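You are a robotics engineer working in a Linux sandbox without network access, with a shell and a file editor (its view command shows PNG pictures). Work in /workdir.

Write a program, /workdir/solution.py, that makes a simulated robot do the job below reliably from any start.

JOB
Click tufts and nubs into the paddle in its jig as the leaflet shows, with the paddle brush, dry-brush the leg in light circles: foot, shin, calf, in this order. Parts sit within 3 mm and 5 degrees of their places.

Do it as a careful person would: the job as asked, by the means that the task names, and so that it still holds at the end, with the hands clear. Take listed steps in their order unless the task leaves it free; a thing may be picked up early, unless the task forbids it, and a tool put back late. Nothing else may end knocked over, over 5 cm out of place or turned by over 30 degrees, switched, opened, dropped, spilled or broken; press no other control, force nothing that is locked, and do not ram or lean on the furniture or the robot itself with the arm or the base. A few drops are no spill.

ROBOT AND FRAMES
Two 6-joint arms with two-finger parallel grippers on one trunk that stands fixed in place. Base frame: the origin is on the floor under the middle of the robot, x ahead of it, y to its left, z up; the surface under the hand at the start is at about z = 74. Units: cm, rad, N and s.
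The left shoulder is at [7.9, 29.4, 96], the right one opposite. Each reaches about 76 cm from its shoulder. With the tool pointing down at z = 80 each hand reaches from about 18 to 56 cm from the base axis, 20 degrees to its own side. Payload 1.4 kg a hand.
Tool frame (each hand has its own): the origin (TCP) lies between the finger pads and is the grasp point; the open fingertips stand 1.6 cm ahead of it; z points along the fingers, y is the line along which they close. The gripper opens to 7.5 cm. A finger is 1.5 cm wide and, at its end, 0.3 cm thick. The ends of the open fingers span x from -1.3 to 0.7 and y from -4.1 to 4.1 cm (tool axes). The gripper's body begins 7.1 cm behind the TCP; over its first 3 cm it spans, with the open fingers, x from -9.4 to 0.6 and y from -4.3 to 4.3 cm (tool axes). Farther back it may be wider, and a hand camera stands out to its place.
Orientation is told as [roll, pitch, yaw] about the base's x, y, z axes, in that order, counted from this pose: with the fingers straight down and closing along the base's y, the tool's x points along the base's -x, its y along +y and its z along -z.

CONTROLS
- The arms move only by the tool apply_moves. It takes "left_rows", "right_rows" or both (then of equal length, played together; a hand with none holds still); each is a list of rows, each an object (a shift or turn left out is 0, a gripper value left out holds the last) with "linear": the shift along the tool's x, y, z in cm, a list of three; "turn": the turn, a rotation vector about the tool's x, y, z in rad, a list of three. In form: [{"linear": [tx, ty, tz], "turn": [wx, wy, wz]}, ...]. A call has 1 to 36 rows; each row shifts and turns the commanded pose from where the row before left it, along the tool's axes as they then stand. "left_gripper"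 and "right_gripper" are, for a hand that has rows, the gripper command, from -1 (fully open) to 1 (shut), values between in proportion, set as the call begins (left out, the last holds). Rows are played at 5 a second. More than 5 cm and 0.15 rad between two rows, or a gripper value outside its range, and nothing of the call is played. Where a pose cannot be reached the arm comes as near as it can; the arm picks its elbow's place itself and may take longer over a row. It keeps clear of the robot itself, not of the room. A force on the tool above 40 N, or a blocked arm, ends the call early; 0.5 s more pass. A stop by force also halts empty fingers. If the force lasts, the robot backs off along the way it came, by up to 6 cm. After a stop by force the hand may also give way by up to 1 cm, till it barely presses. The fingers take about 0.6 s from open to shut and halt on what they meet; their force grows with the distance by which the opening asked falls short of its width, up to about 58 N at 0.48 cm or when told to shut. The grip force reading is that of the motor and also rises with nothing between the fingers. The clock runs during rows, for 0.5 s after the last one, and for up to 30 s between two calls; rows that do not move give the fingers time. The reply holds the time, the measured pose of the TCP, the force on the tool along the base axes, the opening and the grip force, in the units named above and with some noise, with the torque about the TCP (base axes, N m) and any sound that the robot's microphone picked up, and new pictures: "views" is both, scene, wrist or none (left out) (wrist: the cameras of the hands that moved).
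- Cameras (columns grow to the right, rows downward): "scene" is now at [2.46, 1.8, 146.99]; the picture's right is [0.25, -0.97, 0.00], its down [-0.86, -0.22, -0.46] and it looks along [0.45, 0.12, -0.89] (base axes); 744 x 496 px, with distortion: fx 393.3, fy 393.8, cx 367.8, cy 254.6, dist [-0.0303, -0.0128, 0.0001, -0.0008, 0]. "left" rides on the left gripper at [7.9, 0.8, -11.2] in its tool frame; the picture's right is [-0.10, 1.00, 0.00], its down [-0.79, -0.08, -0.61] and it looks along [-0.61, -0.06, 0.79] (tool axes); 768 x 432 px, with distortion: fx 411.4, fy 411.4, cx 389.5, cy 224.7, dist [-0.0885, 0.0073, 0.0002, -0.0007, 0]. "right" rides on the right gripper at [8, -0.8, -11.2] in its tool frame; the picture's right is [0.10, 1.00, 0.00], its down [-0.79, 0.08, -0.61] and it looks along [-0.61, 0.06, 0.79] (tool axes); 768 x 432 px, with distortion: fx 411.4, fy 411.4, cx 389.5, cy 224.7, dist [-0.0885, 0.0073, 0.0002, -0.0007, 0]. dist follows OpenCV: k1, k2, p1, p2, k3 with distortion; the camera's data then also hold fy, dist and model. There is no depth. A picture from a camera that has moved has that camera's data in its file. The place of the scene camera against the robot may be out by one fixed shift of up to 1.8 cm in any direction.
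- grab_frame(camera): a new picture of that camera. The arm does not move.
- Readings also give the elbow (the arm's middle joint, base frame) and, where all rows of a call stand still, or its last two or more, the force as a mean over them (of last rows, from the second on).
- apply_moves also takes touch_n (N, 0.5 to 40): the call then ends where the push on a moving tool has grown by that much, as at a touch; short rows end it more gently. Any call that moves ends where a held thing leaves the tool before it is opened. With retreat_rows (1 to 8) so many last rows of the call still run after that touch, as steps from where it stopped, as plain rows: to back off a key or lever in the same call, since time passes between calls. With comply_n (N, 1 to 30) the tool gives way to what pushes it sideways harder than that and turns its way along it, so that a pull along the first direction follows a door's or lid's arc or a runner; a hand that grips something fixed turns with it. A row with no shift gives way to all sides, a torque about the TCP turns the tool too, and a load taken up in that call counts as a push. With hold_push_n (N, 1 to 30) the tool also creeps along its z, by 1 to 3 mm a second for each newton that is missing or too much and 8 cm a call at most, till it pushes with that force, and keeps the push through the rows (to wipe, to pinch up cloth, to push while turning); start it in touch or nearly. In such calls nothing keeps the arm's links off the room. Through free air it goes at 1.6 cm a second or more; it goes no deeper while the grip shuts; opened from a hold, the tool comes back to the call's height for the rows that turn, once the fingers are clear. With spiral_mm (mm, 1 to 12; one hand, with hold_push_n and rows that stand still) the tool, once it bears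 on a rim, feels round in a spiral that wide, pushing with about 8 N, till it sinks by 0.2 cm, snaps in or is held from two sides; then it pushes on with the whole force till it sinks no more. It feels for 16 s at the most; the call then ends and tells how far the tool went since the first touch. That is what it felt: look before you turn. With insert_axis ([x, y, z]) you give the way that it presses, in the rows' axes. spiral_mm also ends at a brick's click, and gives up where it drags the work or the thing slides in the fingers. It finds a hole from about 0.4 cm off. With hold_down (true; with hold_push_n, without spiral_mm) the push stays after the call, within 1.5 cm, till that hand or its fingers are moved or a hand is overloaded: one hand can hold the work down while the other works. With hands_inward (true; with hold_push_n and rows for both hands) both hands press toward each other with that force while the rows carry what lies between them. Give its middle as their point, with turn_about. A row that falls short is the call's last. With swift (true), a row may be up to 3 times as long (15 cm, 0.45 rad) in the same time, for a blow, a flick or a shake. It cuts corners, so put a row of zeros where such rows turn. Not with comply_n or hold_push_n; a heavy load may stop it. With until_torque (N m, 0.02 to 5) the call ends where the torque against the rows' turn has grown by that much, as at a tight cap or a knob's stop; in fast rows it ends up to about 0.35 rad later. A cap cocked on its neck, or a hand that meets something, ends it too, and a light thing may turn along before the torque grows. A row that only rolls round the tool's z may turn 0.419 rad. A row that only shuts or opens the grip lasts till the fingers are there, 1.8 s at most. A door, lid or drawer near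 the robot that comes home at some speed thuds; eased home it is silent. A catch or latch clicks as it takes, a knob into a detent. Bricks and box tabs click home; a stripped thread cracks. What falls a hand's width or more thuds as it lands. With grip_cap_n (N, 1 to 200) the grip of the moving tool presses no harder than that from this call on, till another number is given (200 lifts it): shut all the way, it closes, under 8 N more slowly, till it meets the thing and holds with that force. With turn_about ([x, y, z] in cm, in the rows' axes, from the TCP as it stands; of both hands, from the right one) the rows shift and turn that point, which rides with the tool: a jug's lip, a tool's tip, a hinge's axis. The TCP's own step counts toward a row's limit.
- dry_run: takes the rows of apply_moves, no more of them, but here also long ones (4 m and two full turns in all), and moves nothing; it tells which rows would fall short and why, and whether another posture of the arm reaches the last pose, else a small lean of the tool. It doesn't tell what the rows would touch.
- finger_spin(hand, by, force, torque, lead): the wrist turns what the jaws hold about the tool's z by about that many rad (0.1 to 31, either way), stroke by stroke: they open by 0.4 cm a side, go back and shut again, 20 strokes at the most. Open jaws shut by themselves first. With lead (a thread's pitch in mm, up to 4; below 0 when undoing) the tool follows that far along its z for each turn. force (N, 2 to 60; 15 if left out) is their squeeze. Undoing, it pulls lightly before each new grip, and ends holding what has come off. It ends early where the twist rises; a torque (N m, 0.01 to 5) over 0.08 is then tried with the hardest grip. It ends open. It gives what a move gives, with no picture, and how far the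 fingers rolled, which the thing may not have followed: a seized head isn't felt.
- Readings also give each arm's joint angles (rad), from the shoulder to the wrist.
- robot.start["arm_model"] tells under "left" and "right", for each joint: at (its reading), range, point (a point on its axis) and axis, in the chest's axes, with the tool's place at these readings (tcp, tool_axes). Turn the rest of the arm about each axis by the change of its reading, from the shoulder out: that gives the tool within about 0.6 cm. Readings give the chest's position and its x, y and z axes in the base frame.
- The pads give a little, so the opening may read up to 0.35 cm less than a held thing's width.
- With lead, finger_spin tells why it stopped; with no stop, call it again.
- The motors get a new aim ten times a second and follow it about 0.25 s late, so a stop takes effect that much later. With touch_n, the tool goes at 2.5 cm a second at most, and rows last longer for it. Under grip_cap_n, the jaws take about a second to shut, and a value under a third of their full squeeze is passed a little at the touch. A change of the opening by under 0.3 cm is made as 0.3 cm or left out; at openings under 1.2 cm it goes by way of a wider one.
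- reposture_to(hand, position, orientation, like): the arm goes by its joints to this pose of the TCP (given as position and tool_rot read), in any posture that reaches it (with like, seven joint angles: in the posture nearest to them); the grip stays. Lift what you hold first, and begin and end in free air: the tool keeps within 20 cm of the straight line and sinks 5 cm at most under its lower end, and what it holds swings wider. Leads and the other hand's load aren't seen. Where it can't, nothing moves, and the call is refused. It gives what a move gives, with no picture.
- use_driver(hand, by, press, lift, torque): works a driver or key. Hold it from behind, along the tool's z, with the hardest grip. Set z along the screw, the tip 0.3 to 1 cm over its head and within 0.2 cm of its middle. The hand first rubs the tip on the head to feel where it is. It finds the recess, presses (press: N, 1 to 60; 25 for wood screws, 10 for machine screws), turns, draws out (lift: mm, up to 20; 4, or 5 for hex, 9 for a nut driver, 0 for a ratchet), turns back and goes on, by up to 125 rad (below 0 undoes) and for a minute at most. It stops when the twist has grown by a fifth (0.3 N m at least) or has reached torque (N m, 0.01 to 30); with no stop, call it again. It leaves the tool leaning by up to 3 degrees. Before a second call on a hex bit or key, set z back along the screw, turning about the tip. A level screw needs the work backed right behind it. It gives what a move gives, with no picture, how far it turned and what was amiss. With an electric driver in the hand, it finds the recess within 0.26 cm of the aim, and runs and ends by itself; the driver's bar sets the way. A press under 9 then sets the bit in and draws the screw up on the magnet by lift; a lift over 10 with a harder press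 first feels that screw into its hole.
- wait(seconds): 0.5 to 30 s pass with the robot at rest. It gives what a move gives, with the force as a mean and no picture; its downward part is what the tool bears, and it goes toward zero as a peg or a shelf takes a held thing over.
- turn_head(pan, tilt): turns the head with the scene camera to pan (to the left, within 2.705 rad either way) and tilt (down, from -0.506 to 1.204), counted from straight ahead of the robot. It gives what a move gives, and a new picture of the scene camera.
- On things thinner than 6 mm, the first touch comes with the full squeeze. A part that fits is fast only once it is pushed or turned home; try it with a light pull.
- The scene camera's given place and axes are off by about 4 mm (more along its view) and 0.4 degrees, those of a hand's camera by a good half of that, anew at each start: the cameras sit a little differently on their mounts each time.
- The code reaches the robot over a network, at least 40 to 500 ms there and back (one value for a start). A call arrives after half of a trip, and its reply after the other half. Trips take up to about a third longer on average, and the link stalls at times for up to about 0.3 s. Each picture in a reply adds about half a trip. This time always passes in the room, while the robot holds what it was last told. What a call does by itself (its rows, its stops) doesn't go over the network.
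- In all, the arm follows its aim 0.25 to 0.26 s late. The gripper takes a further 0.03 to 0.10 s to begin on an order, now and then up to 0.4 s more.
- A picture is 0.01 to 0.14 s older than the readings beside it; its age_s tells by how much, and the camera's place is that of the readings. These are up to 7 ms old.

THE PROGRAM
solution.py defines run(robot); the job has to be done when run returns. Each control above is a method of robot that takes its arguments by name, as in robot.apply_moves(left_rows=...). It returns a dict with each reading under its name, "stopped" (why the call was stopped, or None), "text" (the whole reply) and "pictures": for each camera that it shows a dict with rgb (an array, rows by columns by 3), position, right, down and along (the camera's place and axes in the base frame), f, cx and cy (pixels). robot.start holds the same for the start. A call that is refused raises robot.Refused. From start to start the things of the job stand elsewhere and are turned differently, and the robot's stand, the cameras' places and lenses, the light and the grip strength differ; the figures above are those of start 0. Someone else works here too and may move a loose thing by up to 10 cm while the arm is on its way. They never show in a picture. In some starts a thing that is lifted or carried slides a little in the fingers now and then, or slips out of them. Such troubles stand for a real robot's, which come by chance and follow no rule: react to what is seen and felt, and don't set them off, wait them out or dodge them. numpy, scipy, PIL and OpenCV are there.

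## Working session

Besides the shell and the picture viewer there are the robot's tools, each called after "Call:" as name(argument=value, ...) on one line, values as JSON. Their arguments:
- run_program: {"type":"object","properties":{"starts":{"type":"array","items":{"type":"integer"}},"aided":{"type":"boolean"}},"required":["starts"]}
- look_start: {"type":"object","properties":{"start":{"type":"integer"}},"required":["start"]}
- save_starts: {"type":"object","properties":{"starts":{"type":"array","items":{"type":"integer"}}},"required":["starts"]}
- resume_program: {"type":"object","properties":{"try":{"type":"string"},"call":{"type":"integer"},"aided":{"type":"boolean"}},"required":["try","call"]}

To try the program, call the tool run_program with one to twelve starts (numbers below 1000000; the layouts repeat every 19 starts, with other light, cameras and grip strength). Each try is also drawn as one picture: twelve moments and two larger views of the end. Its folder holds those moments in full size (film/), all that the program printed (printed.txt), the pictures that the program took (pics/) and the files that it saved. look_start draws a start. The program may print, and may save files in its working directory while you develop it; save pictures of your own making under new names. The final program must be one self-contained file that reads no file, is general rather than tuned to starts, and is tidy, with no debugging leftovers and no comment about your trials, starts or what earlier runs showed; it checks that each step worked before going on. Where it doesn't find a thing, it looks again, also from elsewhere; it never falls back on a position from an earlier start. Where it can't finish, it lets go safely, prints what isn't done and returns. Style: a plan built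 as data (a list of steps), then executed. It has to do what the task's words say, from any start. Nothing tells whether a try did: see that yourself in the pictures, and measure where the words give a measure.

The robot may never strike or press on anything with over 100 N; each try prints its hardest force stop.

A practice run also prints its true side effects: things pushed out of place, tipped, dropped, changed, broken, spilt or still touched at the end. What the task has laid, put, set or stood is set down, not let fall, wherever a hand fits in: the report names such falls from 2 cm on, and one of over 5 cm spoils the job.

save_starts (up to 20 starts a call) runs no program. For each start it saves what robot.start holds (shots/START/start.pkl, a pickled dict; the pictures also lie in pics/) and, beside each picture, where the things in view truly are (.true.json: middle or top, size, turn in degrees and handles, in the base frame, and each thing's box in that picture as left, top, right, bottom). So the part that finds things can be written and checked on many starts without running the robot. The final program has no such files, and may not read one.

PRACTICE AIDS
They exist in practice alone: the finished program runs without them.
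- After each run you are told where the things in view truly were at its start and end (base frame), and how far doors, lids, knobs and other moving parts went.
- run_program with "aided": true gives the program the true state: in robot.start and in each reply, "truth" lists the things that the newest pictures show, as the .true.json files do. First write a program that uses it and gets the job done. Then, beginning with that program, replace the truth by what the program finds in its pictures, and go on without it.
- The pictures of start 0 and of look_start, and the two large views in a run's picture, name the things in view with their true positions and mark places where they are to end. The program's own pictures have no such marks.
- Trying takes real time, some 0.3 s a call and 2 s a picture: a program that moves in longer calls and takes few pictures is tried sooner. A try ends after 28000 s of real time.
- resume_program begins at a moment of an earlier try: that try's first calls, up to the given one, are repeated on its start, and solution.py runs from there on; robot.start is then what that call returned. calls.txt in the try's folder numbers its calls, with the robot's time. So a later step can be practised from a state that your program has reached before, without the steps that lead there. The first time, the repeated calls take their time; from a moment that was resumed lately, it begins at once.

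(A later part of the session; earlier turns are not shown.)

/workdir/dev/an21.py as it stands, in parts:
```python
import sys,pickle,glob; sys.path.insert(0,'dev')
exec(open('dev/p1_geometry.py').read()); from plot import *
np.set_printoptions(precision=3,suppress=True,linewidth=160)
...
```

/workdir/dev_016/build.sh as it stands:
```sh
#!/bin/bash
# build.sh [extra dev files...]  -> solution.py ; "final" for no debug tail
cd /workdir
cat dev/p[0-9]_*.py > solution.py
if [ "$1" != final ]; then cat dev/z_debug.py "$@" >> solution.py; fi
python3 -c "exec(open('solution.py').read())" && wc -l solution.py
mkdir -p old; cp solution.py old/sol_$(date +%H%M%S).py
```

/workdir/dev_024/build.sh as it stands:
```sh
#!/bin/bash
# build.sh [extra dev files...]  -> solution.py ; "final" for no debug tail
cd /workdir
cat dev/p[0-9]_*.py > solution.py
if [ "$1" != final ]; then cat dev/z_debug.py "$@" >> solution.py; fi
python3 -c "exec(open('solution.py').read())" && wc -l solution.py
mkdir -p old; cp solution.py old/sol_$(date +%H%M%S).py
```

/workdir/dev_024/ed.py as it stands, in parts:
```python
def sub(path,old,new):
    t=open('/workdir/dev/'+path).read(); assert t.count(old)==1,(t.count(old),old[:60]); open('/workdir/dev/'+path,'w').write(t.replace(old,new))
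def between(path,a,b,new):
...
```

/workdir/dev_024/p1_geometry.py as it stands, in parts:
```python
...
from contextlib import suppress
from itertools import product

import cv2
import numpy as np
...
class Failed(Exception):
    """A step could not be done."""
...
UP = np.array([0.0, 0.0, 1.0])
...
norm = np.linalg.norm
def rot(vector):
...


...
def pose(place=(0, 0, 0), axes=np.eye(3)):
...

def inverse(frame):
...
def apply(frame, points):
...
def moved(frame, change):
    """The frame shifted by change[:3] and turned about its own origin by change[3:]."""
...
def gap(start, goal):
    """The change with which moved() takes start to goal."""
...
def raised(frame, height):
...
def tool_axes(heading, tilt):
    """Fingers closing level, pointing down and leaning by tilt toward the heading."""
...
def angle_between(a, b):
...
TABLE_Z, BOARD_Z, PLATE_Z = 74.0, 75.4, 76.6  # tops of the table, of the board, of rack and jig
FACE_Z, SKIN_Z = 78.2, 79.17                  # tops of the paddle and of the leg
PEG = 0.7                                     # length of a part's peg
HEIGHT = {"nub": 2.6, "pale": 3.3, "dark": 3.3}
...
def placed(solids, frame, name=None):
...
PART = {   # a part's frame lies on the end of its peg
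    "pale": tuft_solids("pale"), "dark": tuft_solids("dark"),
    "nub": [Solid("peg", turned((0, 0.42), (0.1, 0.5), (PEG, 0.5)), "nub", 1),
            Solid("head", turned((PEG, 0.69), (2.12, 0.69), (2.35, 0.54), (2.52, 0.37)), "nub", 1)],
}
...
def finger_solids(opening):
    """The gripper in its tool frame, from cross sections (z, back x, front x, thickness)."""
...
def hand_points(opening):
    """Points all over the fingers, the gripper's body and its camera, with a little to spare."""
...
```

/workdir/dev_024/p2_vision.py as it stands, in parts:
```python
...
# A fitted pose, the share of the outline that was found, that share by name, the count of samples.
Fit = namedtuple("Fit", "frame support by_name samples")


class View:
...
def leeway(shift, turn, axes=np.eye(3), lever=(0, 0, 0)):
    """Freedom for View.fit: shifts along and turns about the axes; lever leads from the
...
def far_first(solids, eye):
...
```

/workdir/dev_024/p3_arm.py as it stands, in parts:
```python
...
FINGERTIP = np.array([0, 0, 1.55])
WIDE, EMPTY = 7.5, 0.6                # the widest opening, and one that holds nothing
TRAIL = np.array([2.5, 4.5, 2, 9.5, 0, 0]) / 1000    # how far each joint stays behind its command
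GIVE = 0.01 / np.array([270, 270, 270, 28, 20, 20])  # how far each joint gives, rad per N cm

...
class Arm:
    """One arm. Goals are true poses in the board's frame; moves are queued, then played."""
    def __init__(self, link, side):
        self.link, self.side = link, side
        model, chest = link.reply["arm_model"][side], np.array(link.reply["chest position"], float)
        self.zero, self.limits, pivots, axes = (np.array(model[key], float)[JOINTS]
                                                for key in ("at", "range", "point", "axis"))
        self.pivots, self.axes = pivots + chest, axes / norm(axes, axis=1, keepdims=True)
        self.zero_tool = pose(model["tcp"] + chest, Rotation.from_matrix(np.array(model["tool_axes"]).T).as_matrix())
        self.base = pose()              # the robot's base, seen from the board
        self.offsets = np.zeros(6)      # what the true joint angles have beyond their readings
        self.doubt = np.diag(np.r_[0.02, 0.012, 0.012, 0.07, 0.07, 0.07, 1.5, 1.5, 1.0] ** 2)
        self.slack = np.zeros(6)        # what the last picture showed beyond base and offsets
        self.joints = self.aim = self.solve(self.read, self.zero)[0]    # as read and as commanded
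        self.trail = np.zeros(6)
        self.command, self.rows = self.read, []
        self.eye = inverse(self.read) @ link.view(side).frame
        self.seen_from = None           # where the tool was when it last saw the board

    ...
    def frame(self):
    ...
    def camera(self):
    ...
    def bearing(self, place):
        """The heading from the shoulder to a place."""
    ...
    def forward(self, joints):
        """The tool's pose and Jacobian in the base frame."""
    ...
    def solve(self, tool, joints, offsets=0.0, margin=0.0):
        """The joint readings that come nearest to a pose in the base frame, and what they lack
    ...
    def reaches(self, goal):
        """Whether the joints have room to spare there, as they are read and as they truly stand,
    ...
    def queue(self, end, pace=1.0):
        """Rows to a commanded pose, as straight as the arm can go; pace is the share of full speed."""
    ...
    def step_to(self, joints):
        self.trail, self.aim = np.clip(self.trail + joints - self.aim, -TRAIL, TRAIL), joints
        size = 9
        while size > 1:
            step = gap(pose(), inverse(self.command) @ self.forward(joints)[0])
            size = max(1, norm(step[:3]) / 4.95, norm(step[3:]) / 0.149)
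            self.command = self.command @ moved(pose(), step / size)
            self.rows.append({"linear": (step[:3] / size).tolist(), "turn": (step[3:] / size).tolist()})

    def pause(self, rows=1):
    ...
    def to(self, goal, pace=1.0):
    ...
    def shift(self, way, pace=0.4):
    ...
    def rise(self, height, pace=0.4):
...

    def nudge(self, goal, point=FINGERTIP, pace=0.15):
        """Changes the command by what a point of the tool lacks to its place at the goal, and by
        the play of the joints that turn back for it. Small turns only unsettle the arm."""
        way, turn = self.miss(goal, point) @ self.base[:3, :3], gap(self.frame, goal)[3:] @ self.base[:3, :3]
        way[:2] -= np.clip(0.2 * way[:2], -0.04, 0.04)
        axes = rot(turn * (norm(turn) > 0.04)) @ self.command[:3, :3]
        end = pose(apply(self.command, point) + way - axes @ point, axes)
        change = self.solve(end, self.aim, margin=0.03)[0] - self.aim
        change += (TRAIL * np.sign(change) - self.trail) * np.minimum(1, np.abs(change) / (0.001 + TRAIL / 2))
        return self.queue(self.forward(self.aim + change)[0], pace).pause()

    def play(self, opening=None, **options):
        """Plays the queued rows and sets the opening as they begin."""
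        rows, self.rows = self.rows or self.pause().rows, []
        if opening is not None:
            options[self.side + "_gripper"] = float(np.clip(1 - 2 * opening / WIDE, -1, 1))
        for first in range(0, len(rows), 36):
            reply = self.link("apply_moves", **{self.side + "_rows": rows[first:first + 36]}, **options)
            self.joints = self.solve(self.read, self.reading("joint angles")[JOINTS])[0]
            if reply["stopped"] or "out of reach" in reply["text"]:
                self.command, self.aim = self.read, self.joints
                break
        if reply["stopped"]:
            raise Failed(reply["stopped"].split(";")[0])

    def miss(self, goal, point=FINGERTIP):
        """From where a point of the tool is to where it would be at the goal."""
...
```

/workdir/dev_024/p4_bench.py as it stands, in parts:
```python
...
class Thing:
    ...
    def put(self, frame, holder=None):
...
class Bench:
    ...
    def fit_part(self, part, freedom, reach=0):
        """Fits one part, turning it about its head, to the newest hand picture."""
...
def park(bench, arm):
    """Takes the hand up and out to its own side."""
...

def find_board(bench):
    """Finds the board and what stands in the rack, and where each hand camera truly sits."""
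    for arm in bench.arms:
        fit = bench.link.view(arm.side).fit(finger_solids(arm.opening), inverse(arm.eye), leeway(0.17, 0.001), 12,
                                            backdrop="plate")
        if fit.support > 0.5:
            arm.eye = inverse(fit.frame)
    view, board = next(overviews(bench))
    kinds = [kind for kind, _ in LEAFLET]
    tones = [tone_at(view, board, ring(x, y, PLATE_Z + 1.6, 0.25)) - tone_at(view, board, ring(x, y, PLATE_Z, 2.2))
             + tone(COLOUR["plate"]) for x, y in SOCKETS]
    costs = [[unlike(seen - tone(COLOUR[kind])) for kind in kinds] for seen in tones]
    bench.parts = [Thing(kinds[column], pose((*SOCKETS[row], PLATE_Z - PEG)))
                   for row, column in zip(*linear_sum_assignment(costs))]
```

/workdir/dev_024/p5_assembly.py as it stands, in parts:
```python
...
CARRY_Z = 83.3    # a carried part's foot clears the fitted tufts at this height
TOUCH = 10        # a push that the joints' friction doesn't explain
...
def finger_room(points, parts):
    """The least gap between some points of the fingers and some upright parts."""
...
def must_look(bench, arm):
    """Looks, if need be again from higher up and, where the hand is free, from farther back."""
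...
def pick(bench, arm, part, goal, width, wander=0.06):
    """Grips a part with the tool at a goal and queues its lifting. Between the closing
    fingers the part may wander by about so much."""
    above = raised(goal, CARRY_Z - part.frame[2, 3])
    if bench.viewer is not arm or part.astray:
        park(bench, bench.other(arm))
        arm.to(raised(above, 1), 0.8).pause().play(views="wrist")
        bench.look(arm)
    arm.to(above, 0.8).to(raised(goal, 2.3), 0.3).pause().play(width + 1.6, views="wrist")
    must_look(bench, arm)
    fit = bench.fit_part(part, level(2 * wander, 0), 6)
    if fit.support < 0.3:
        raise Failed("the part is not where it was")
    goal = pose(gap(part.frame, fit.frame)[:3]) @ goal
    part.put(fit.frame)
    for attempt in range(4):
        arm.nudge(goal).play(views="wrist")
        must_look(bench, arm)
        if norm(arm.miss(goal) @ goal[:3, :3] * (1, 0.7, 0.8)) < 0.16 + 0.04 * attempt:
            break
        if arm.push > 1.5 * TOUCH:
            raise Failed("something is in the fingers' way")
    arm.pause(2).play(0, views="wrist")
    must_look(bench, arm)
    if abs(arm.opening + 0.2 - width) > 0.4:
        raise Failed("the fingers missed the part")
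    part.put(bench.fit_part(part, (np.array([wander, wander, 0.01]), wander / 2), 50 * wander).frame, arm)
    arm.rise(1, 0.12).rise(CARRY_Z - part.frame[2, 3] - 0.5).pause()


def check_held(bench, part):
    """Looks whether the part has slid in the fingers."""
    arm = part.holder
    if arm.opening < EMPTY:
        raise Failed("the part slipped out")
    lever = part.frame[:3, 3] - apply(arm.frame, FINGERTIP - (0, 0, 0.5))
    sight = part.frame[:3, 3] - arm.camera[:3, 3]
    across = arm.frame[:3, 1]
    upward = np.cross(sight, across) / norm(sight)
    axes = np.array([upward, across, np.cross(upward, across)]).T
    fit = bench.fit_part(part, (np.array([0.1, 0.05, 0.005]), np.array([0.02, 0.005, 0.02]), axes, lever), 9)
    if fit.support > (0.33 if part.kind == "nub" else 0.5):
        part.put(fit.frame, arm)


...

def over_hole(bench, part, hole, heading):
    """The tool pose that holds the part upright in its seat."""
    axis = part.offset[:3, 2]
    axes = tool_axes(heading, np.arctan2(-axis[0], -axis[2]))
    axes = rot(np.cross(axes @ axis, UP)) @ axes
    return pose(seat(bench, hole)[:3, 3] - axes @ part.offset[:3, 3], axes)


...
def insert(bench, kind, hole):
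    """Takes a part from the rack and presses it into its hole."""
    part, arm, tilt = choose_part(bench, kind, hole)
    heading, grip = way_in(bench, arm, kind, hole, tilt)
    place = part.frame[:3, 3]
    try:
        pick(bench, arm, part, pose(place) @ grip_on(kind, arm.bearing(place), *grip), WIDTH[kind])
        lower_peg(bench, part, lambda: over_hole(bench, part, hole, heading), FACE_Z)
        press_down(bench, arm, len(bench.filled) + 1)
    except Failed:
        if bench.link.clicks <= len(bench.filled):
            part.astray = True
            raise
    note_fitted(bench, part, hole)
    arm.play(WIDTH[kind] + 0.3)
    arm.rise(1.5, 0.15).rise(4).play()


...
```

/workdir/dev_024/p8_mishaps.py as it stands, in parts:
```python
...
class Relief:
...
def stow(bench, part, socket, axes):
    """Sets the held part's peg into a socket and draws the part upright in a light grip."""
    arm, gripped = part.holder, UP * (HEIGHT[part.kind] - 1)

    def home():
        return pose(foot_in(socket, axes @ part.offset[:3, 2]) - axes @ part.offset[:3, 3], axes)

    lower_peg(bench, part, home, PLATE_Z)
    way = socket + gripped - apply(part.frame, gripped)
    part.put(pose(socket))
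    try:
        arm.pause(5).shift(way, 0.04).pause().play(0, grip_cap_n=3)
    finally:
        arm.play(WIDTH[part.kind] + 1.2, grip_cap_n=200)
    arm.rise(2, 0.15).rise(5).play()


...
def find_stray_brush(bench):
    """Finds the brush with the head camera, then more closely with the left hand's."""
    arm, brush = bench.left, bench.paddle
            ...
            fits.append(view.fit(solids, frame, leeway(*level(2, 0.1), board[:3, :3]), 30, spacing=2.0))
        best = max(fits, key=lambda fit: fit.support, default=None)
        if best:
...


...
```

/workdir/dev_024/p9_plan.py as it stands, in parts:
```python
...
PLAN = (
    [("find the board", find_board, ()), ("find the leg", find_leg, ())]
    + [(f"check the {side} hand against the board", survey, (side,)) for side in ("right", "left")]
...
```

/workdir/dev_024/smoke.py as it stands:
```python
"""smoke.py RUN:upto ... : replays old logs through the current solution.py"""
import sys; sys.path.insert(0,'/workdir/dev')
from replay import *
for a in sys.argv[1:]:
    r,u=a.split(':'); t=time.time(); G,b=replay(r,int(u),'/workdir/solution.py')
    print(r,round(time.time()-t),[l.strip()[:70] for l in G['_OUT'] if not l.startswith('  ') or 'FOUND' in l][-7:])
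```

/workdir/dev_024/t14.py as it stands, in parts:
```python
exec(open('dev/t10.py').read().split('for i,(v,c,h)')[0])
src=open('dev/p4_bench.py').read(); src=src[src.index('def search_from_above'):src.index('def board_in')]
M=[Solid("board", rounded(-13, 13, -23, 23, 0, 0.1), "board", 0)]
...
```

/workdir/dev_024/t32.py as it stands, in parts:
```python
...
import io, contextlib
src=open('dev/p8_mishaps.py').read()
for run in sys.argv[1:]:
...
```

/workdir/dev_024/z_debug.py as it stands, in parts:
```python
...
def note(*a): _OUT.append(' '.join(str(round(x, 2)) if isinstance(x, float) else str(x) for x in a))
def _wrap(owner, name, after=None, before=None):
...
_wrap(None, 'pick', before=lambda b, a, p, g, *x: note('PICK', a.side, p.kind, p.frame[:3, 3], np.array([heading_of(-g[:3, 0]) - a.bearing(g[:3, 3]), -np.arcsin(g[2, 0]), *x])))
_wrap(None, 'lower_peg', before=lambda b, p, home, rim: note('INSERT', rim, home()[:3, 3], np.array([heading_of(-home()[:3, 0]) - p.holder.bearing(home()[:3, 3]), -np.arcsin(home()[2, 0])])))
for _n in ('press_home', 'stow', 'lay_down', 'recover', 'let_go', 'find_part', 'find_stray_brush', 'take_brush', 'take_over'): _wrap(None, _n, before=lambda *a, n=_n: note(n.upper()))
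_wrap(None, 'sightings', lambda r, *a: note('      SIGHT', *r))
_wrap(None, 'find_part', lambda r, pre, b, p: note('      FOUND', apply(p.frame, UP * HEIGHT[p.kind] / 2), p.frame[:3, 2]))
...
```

View /workdir/v/a.png

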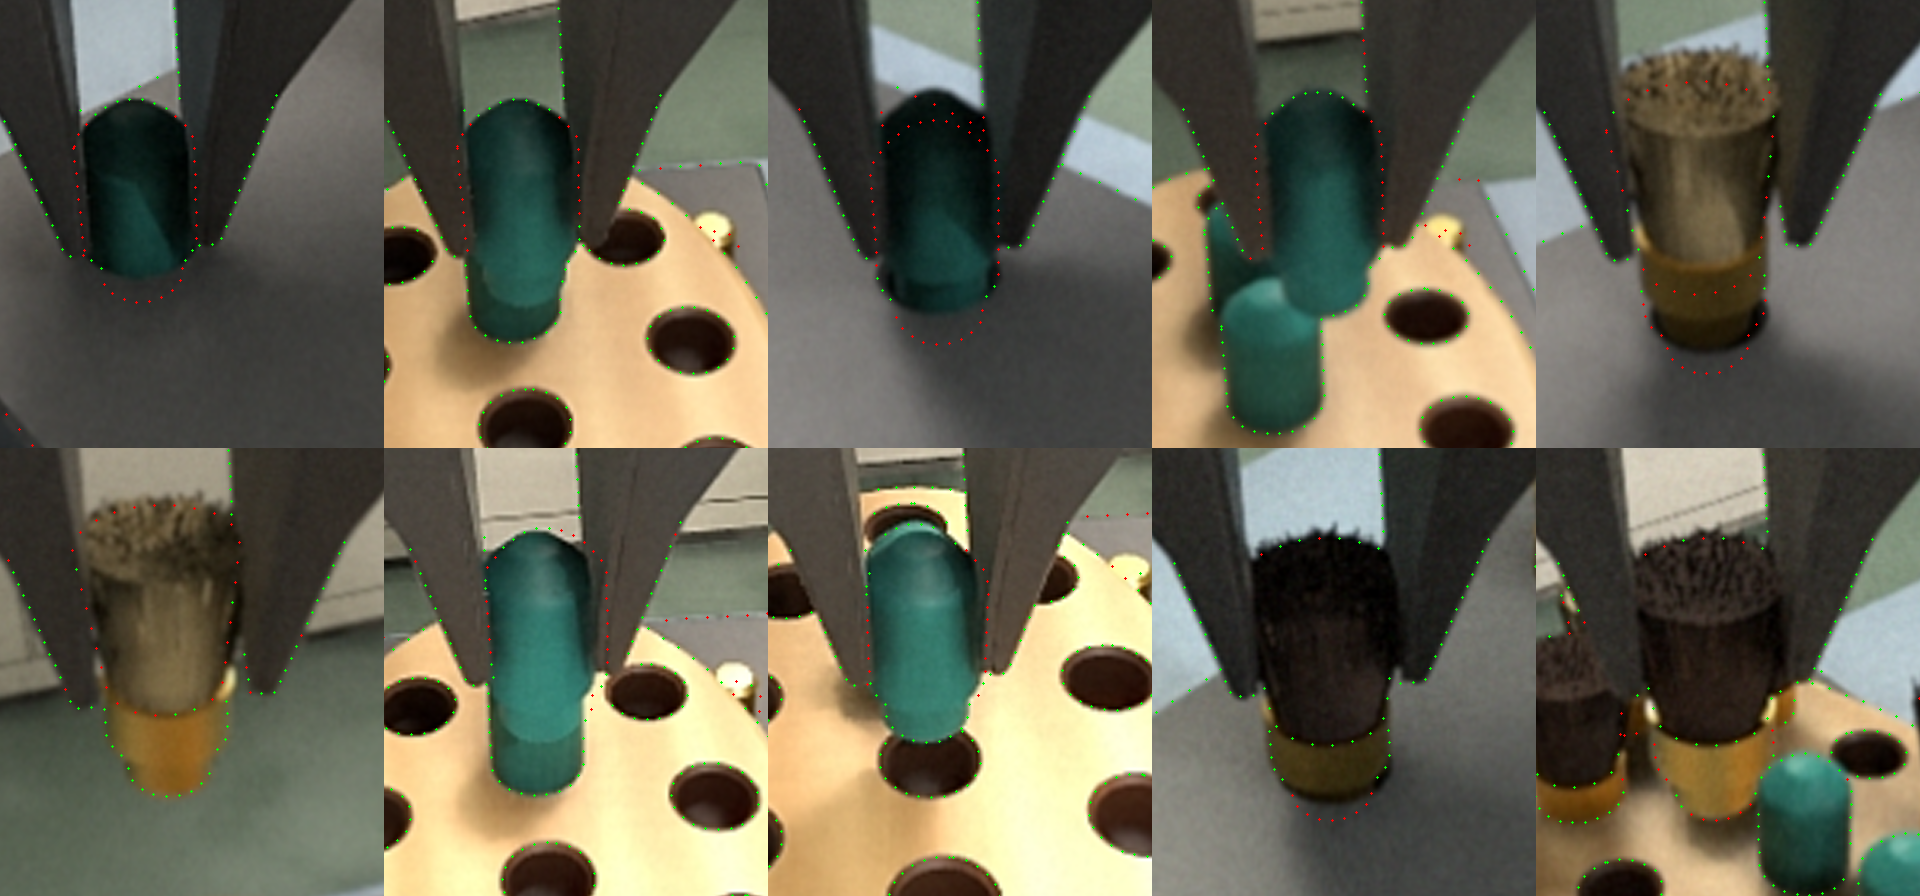

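```bash
cd /workdir; python3 dev/k.py 024_start115 39 43 -v | cut -c1-170; python3 dev/k.py 024_start115 54 58 -v | cut -c1-170
cat > /tmp/ed1.py <<'EOF'
import sys; sys.path.insert(0,'/workdir/dev')
from ed import *
sub('p3_arm.py','''TRAIL = np.array([2.5, 4.5, 2, 9.5, 0, 0]) / 1000    # how far each joint stays behind its command
''','''PLAY = 0.0036                         # of the shoulder's swivel, to either side
''')
sub('p3_arm.py','''        self.trail = np.zeros(6)
''','''        self.trail = 0.0                # how far the swivel stays behind its command
''')
sub('p3_arm.py','''        self.trail, self.aim = np.clip(self.trail + joints - self.aim, -TRAIL, TRAIL), joints
        size = 9
''','''        swivel, self.aim = joints[0] - self.aim[0], joints
        self.trail = np.clip(self.trail + swivel, -PLAY, PLAY)
        if abs(swivel) > 0.015:                           # the arm coasts on through the play
            self.trail *= -0.6
        size = 9
''')
between('p3_arm.py','    def nudge(','    def play(','''    def nudge(self, goal, point=FINGERTIP, pace=0.15, drop=0.0):
        """Changes the command by what a point of the tool lacks to its place at the goal; small
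        turns only unsettle the arm. A last straight drop leaves the joints' friction as it was."""
        way, turn = self.miss(goal, point) @ self.base[:3, :3], gap(self.frame, goal)[3:] @ self.base[:3, :3]
        axes = rot(turn * (norm(turn) > 0.04)) @ self.command[:3, :3]
        joints = self.solve(pose(apply(self.command, point) + way - axes @ point, axes), self.aim, margin=0.03)[0]
        swivel = joints[0] - self.aim[0]
        joints[0] += (PLAY * np.sign(swivel) - self.trail) * min(1, 2 * abs(swivel) / PLAY)
        end = self.forward(joints)[0]
        if drop:
            self.queue(raised(end, drop), pace).pause()
        return self.queue(end, pace).pause()

''')
between('p4_bench.py','def find_board(bench):','    view, board = next(overviews','''def find_cameras(bench):
    """Finds from the fingers in its picture where each hand camera truly sits."""
    for arm in bench.arms:
        view = bench.link.view(arm.side)
        fit = max((view.fit(finger_solids(arm.opening), raised(inverse(arm.eye), farther), leeway(0.17, 0.001), 12,
                            backdrop="plate") for farther in (0, -0.35, 0.35, -0.7, 0.7)), key=support)
        if fit.support < 0.58:
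            raise Failed(f"the {arm.side} hand's camera doesn't find the fingers")
        arm.eye = inverse(fit.frame)


def find_board(bench):
    """Finds the board and what stands in the rack."""
''')
sub('p2_vision.py','''Fit = namedtuple("Fit", "frame support by_name samples")
''','''Fit = namedtuple("Fit", "frame support by_name samples")
support = attrgetter("support")
''')
sub('p1_geometry.py','from itertools import product\n','from itertools import product\nfrom operator import attrgetter\n')
sub('p8_mishaps.py','key=lambda fit: fit.support, default','key=support, default')
sub('p9_plan.py','''    [("find the board", find_board, ()), ("find the leg", find_leg, ())]''','''    [("check the hand cameras", find_cameras, ()), ("find the board", find_board, ()), ("find the leg", find_leg, ())]''')
sub('p5_assembly.py','''        arm.nudge(goal).play(views="wrist")
        must_look(bench, arm)
        if norm(arm.miss''','''        arm.nudge(goal, drop=1).play(views="wrist")
        must_look(bench, arm)
        if norm(arm.miss''')
sub('p5_assembly.py','''    part.put(bench.fit_part(part, (np.array([wander, wander, 0.01]), wander / 2), 50 * wander).frame, arm)
''','''    resting = bench.fit_part(part, (np.array([wander, wander, 0.01]), wander / 2), 50 * wander)
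    lifted = bench.fit_part(part, (np.array([0.02, 0.02, 0.3]), 0.02), 12)
    part.put((lifted if lifted.support > resting.support + 0.15 else resting).frame, arm)
''')
between('p5_assembly.py','def check_held(','def over_hole(','''def fit_held(bench, part):
    """Fits a held part to its own hand's picture, which tells nothing along the line of sight."""
    arm = part.holder
    lever = part.frame[:3, 3] - apply(arm.frame, FINGERTIP - (0, 0, 0.5))
    sight = part.frame[:3, 3] - arm.camera[:3, 3]
    across = arm.frame[:3, 1]
    upward = np.cross(sight, across) / norm(sight)
    axes = np.array([upward, across, np.cross(upward, across)]).T
    return bench.fit_part(part, (np.array([0.1, 0.05, 0.005]), np.array([0.02, 0.005, 0.02]), axes, lever), 9)


def still_held(bench, part):
    """Looks whether the part sits in the fingers as it did."""
    if part.holder.opening < EMPTY:
        raise Failed("the part slipped out")
    must_look(bench, part.holder)
    fit = fit_held(bench, part)
    steady = fit.support > 0.28 and norm(gap(part.frame, fit.frame)[:3]) < 0.15
    if steady and fit.support > (0.35 if part.kind == "nub" else 0.5):
        part.put(fit.frame, part.holder)
    return steady


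def view_from_side(bench, part):
    """Holds a part before the other hand's camera, to see how it has slid or swung in the fingers."""
    arm, other = part.holder, bench.other(part.holder)
    place = apply(arm.base, (arm.pivots[0] + other.pivots[0]) / 2 + (36, 0, -5))
    arm.to(pose(place, tool_axes(arm.bearing(place), 0.3)), 0.8).play()
    other.to(pose(place, tool_axes(other.bearing(place), 0.6)) @ pose((9, 0, -12))).pause().play(WIDE, views="wrist")
    bench.view, bench.viewer = bench.link.view(other.side), other
    tool = arm.frame
    fingers = far_first(finger_solids(arm.opening), apply(inverse(tool), other.camera[:3, 3]) * (0, 9, 0))
    for reach in (45, 6):
        hand = bench.fit(placed(fingers, tool), tool, (0.5, 0.02), reach, front=other.fingers, spacing=2.0)
        tool = hand.frame
    head, fits = pose(UP * (HEIGHT[part.kind] - 0.5)), []
    for swing in np.arange(-1.2, 1.3, 0.2):
        guess = tool @ moved(part.offset @ head, np.array([0, 0, 0, 0, swing, 0]))
        solids = far_first(placed(PART[part.kind], guess @ inverse(head)), other.camera[:3, 3])
        fits.append(bench.fit(solids, guess, (np.array([0.2, 0, 0.2]), np.array([0, 0.1, 0]), tool[:3, :3]), 9,
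                              placed(fingers[:2], tool), placed(fingers[-2:], tool), spacing=1.5))
    best = max(fits, key=support)
    park(bench, other)
    if min(hand.support, best.support) < 0.45:
        raise Failed("the part is not to be seen from the side")
    part.offset = inverse(tool) @ best.frame @ inverse(head)
    bench.view, bench.viewer = bench.link.view(arm.side), arm
    part.put(fit_held(bench, part).frame, arm)


def try_peg(bench, part, home):
    """Lines the peg up over its hole and lowers it, so that it would meet the rim only lightly.
    True if it has gone in."""
    arm, peg = part.holder, apply(part.offset, UP * PEG / 2)
    above = raised(home(), CARRY_Z - (home() @ part.offset)[2, 3])
    arm.to(above, 0.8).pause().to(raised(home(), 3.4), 0.25).pause().play(views="wrist")
    for attempt in range(7):
        if not still_held(bench, part) or arm.push > TOUCH:
            return False
        if attempt and norm(arm.miss(home(), peg)[:2]) < 0.065 + 0.015 * attempt:
            break
        arm.nudge(raised(home(), 1.2), peg, drop=1).play(views="wrist")
    free = arm.push
    for height, limit in ((0.3, 0.5), (-0.2, 0.3)):
        arm.nudge(raised(home(), height), peg, 0.07).play(views="wrist")
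        must_look(bench, arm)
        if -arm.miss(home(), peg)[2] > limit and arm.push > free + 2:
            return False
    return True


def lower_peg(bench, part, home):
    """Guides the held part's peg into a hole; home() is the tool's pose once it is in."""
    arm, axis = part.holder, part.offset[:3, 2]
    for _ in range(4):
        if try_peg(bench, part, home):
            return
        arm.rise(2, 0.15).rise(4)
        view_from_side(bench, part)
        if (angle_between(axis, part.offset[:3, 2]) > 0.2 or not arm.reaches(raised(home(), 2))
                or finger_room(apply(home(), hand_points(arm.opening)), bench.filled.values()) < 0.1):
            raise Failed("the part sits askew in the fingers")
    raise Failed("the peg doesn't find its hole")


''')
sub('p5_assembly.py','hole, heading), FACE_Z)','hole, heading))')
sub('p8_mishaps.py','lower_peg(bench, part, home, PLATE_Z)','lower_peg(bench, part, home)')
sub('z_debug.py',"before=lambda b, p, home, rim: note('INSERT', rim, home()","before=lambda b, p, home: note('INSERT', 78.2 if (home() @ p.offset)[2, 3] > 77.2 else 76.6, home()")
sub('z_debug.py',"_wrap(None, 'sightings'","""_wrap(None, 'view_from_side', lambda r, pre, b, p: note('      SIDE', gap(pre, p.offset) * [1, 1, 1, 57, 57, 57]), lambda b, p: note('SIDE_VIEW') or p.offset)
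_wrap(Bench, 'fit', lambda r, *a, **k: sys._getframe(2).f_code.co_name == 'view_from_side' and _OUT.append(_OUT.pop() + ' %.2f' % r.support))
_wrap(None, 'sightings'""")
EOF
python3 /tmp/ed1.py; cat dev/k.py; dev/build.sh dev/r0.py dev/e8.py
python3 dev/mock.py 46.4 15.3 "
for arm in b.arms:
    other=b.other(arm)
    place = apply(arm.base, (arm.pivots[0] + other.pivots[0]) / 2 + (36, 0, -5)); print(place, arm.pivots[0])
    g=pose(place, tool_axes(arm.bearing(place), 0.3)); h=pose(place, tool_axes(other.bearing(place), 0.6)) @ pose((9, 0, -12))
    print(arm.reaches(g), other.reaches(h), arm.bearing(place), other.bearing(place))
    arm.to(g,.8).play(1.6); other.to(h).play(7.5)
    p=apply(inverse(other.camera),apply(arm.frame,(0,0,2.5))); print(p, p[:2]/p[2]*411)
    park(b,other); park(b,arm)
"
```

```text
#39 L3 o2.94 F[7.0, -4.9, -1.2] fix[.09 .18 -.17] tip [-6.82 -27.75 76.91] sup .81 miss [.09 -.30 .43]
#40 L3 o2.94 F[2.2, -.8, -.2] fix[.12 .04 .16] tip [-6.47 -28.23 77.61] sup .78 miss [-.26 .18 -.27]
#41 L3 o2.94 F[6.7, -5.6, -1.0] fix[-.09 .06 -.20] tip [-6.79 -27.96 77.08] sup .79 miss [.06 -.09 .26]
#42 L2 o1.20 F[-5.3, 3.6, -.8] fix[.01 -.06 .13] tip [-6.74 -28.10 77.45] sup .74 part nub .3 [.00 -.01 -.00 -.03 -.41 -.06]
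42 INSERT 78.2 [-2.53 .04 80.49] [.13 .38]
#43 L21 o1.20 F[.6, -.7, 1.7] fix[.22 -.34 .35] tip [-1.90 -.38 82.92] sup .9 part nub .4 [.20 -.06 .24 -.56 .11 -.04] miss [-.25 .44 -2.44]

#54 L2 o3.34 F[2.1, -.7, 1.3] fix[.01 .07 -.03] tip [.89 -17.08 78.54] sup .81 miss [-.12 .04 -.30]
#55 L2 o3.34 F[5.9, -2.8, -.8] fix[-.02 -.00 -.13] tip [.67 -16.96 77.75] sup .78 miss [.10 -.08 .49]
#56 L3 o3.34 F[-3.3, 1.9, -1.2] fix[.01 -.03 .06] tip [.64 -16.93 78.01] sup .79 miss [.13 -.12 .22]
#57 L2 o1.63 F[-9.0, 3.0, .5] fix[.03 -.02 .07] tip [.53 -16.91 78.29] sup .71 part pale .39 [.10 -.03 .00 -.56 2.72 .05]
57 INSERT 78.2 [4.09 .13 81.29] [-.01 .42]
#58 L17 o1.63 F[.2, -.4, 2.2] fix[-.07 .08 .15] tip [4.56 .27 83.56] sup .87 part pale .69 [.19 -.03 .23 .86 -.18 -.21] miss [-.04 -.14 -2.24]
"""key events of a run: k.py RUN [from [to]] ; -v adds part fits/misses/forces"""
import sys,re
v='-v' in sys.argv; A=[a for a in sys.argv[1:] if a!='-v']; lo=int(A[1]) if len(A)>1 else 0; hi=int(A[2]) if len(A)>2 else 9999; n=0; out=''
for l in open(f'/workdir/runs/{A[0]}/notes.txt'):
    s=l.strip(); m=re.match(r'#(\d+) p\d+ t\S+ +(.*)',s)
    if m: n=int(m[1])
    if not lo<=n<=hi: continue
    if m:
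        if v or 'heard' in s or ('reach' in s and 'reach' not in out[-130:]): out+='\n#%d %s'%(n,m[2].replace('open ','o')[:110])
    elif s.startswith('fix'):
        if v and 'tip' not in out[out.rfind('\n'):]: out+=' '+re.sub(r'fix (\[.*?\]) \[.*?\]',r'fix\1',s)
    elif s.startswith(('miss','part')):
        if v: out+=' '+re.sub(r' paddle.*','',s)
    elif s.startswith("SIGHT"): out+=" S"+"".join(re.findall(r"\[.*?\]",s)[:1]) if v else ""
    elif s.startswith(('PRINT','==','PICK','INSERT','STOW','LAY','FIND','PRESS','TAKE','LET')): out+='\n%d %s'%(n,re.sub('Mishap while trying to .*?:','',s)[:130])
    else: out+=' '+s[:150]
print(re.sub(r'(?<![\d.])0\.','.',out))
1804 solution.py
  left rows 7 low 96.4 xmax -3.2 margin 0.18 hands 19.0 brush-other 99.0 [-0.62 0.02 1.79 1.23 1.57 -0.02]
  right rows 9 low 96.4 xmax -5.4 margin 0.16 hands 43.8 brush-other 99.0 [-0.62 0.02 1.80 1.23 1.57 -0.02]
[-4.39 -15.31 86.92] [6.01 29.99 91.92]
True True -0.6947382761967031 0.6947382761967031
  left rows 14 low 85.3 xmax 3.8 margin 0.35 hands 35.1 brush-other 99.0 [0.69 0.71 1.29 0.84 1.57 -0.00]
  right rows 11 low 90.2 xmax -7.6 margin 0.37 hands 5.8 brush-other 99.0 [0.69 -0.12 2.26 0.40 1.57 0.00]
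[-1.49 -3.10 29.54] [-20.74 -43.20]
  right rows 12 low 92.3 xmax -7.6 margin 0.31 hands 6.4 brush-other 99.0 [-0.62 0.02 1.80 1.23 1.57 -0.02]
  left rows 13 low 88.3 xmax 3.8 margin 0.31 hands 34.6 brush-other 99.0 [-0.62 0.02 1.80 1.23 1.57 -0.02]
[-4.39 -15.31 86.92] [6.01 -30.01 91.92]
True True 0.6947382761967031 -0.6947382761967031
  right rows 14 low 85.3 xmax 3.8 margin 0.35 hands 37.2 brush-other 99.0 [0.69 0.71 1.29 0.84 1.57 0.00]
  left rows 11 low 90.2 xmax -7.6 margin 0.37 hands 5.8 brush-other 99.0 [0.69 -0.12 2.26 0.40 1.57 -0.00]
[1.47 -3.08 29.50] [20.50 -42.88]
  left rows 12 low 92.3 xmax -7.6 margin 0.31 hands 6.4 brush-other 99.0 [-0.62 0.02 1.79 1.23 1.57 -0.02]
  right rows 13 low 88.3 xmax 3.8 margin 0.31 hands 34.6 brush-other 99.0 [-0.62 0.02 1.80 1.23 1.57 -0.02]
```

```bash
cd /workdir; sed -i 's/ \/ 2 + (36, 0, -5))/ \/ 2 + (36, 0, -2))/' dev/p5_assembly.py; sed -i "s/'PRINT','==','PICK'/'PRINT','SIDE_','==','PICK'/" dev/k.py
cat > dev/e14.py <<'EOF'

# experiment: swing each part in the fingers after its first pick
_pk = pick; _done = set(); _rise = Arm.rise
def pick(b, a, p, g, *x):
    if len(b.filled) in _done: return _pk(b, a, p, g, *x)
    _done.add(len(b.filled)); park(b, b.other(a))
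    Arm.rise = lambda s, *y: s
    try: _pk(b, a, p, g, *x)
    finally: Arm.rise = _rise
    r = np.random.default_rng(int(b.link.reply['clock'] * 10)); ang = r.choice([-1, 1]) * r.choice([.2, .25, .3, .5, .7]); L = HEIGHT[p.kind] - .9
    f = a.frame[:3, 0] * (1, 1, 0); note('      SWING', ang)
    a.pause(5).shift(f / norm(f) * L * np.sin(ang) - UP * L * (1 - np.cos(ang)) * .3, 0.05).pause().play(0, grip_cap_n=4)
    a.pause(4).play(0, grip_cap_n=200)
    a.rise(1, 0.12).rise(7).pause()
def _truth(r, pre, b, p):
    m = apply(inverse(b.viewer.base) @ p.frame, UP * HEIGHT[p.kind] / 2)
    T = [t for t in b.link.reply.get('truth', []) if 'tuft' in t['name'] or 'nub' in t['name']]
    if T: t = min(T, key=lambda t: norm(t['centre'] - m)); note('      TRUE', t['name'], t['centre'] - m, t.get('tilt'), 'mine', np.degrees(angle_between(p.frame[:3, 2], UP)))
_wrap(None, 'find_part', _truth); _wrap(None, 'view_from_side', _truth)
PLAN = PLAN[:5] + [PLAN[5], PLAN[9], PLAN[8]] + PLAN[-1:]
LEAFLET = [LEAFLET[i] for i in (0, 4, 3, 1, 2, 5, 6, 7, 8, 9, 10, 11)]
EOF
dev/build.sh dev/e14.py; python3 dev/smoke.py 024_start114:30 2>&1 | tail -12 | cut -c1-600
```

```text
1807 solution.py
           ~~~~~~~~~~^^^^^
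  File "/workdir/solution.py", line 1741, in g
    r = f(*a, **k)
  File "/workdir/solution.py", line 678, in look
    self.view, self.viewer = self.link.view(arm.side), arm
                             ~~~~~~~~~~~~~~^^^^^^^^^^
  File "/workdir/solution.py", line 387, in view
    return View(self.reply["pictures"][camera])
                ~~~~~~~~~~~~~~~~~~~~~~^^^^^^^^
KeyError: 'left'

024_start114 3 ['== check the right hand against the board', '== check the left hand against the board', '== click a nub part into the middle far hole', 'PICK left nub [-14.30 -22.50 75.90] [-0.00 0.28 1.40]', 'INSERT 78.2 [1.94 0.10 80.37] [-0.01 0.26]', 'Traceback (most recent call last):\n  File "/workdir/solution.py", line', 'PRINT ile "/workdir/solution.py", line 1030, in try_peg\n    must_look(']
```

```bash
cd /workdir; python3 dev/mock.py 46.4 15.3 "
p=b.parts[5]; p.holder=b.left; p.offset=inverse(grip_on('dark',0,.3))
_f=Bench.fit
Bench.fit=lambda *a,**k:_f(*a,**k)._replace(support=.9)
view_from_side(b,p); print(_OUT[-1])
still_held=lambda *a:True
lower_peg(b,p,lambda:over_hole(b,p,'third left',-.3))
" 2>&1 | tail -12 | cut -c1-200
```

```text
Traceback (most recent call last):
  File "/workdir/dev/mock.py", line 31, in <module>
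    assume(b); b.leg=pose((-6.9,29,SKIN_Z))
    ^^^^^^
NameError: name 'assume' is not defined
```

```bash
cd /workdir; dev/build.sh dev/r0.py dev/e14.py; python3 dev/mock.py 46.4 15.3 "
p=b.parts[5]; p.holder=b.left; p.offset=inverse(grip_on('dark',0,.3))
_f=Bench.fit
Bench.fit=lambda *a,**k:_f(*a,**k)._replace(support=.9)
view_from_side(b,p); print(_OUT[-1])
still_held=lambda *a:True
lower_peg(b,p,lambda:over_hole(b,p,'third left',-.3))
" 2>&1 | tail -12 | cut -c1-200
```

```text
1820 solution.py
  right rows 12 low 93.2 xmax -7.6 margin 0.31 hands 5.8 brush-other 99.0 [-0.62 0.02 1.80 1.23 1.57 -0.02]
      SIDE [-3.15 -0.10 -1.00 0.58 -70.45 0.29]
Traceback (most recent call last):
  File "/workdir/dev/mock.py", line 33, in <module>
    exec(sys.argv[3])
    ~~~~^^^^^^^^^^^^^
  File "<string>", line 7, in <module>
  File "<string>", line 1741, in g
  File "<string>", line 1040, in lower_peg
  File "<string>", line 1020, in try_peg
  File "<string>", line 544, in to
Failed: the place is out of the left arm's reach
```

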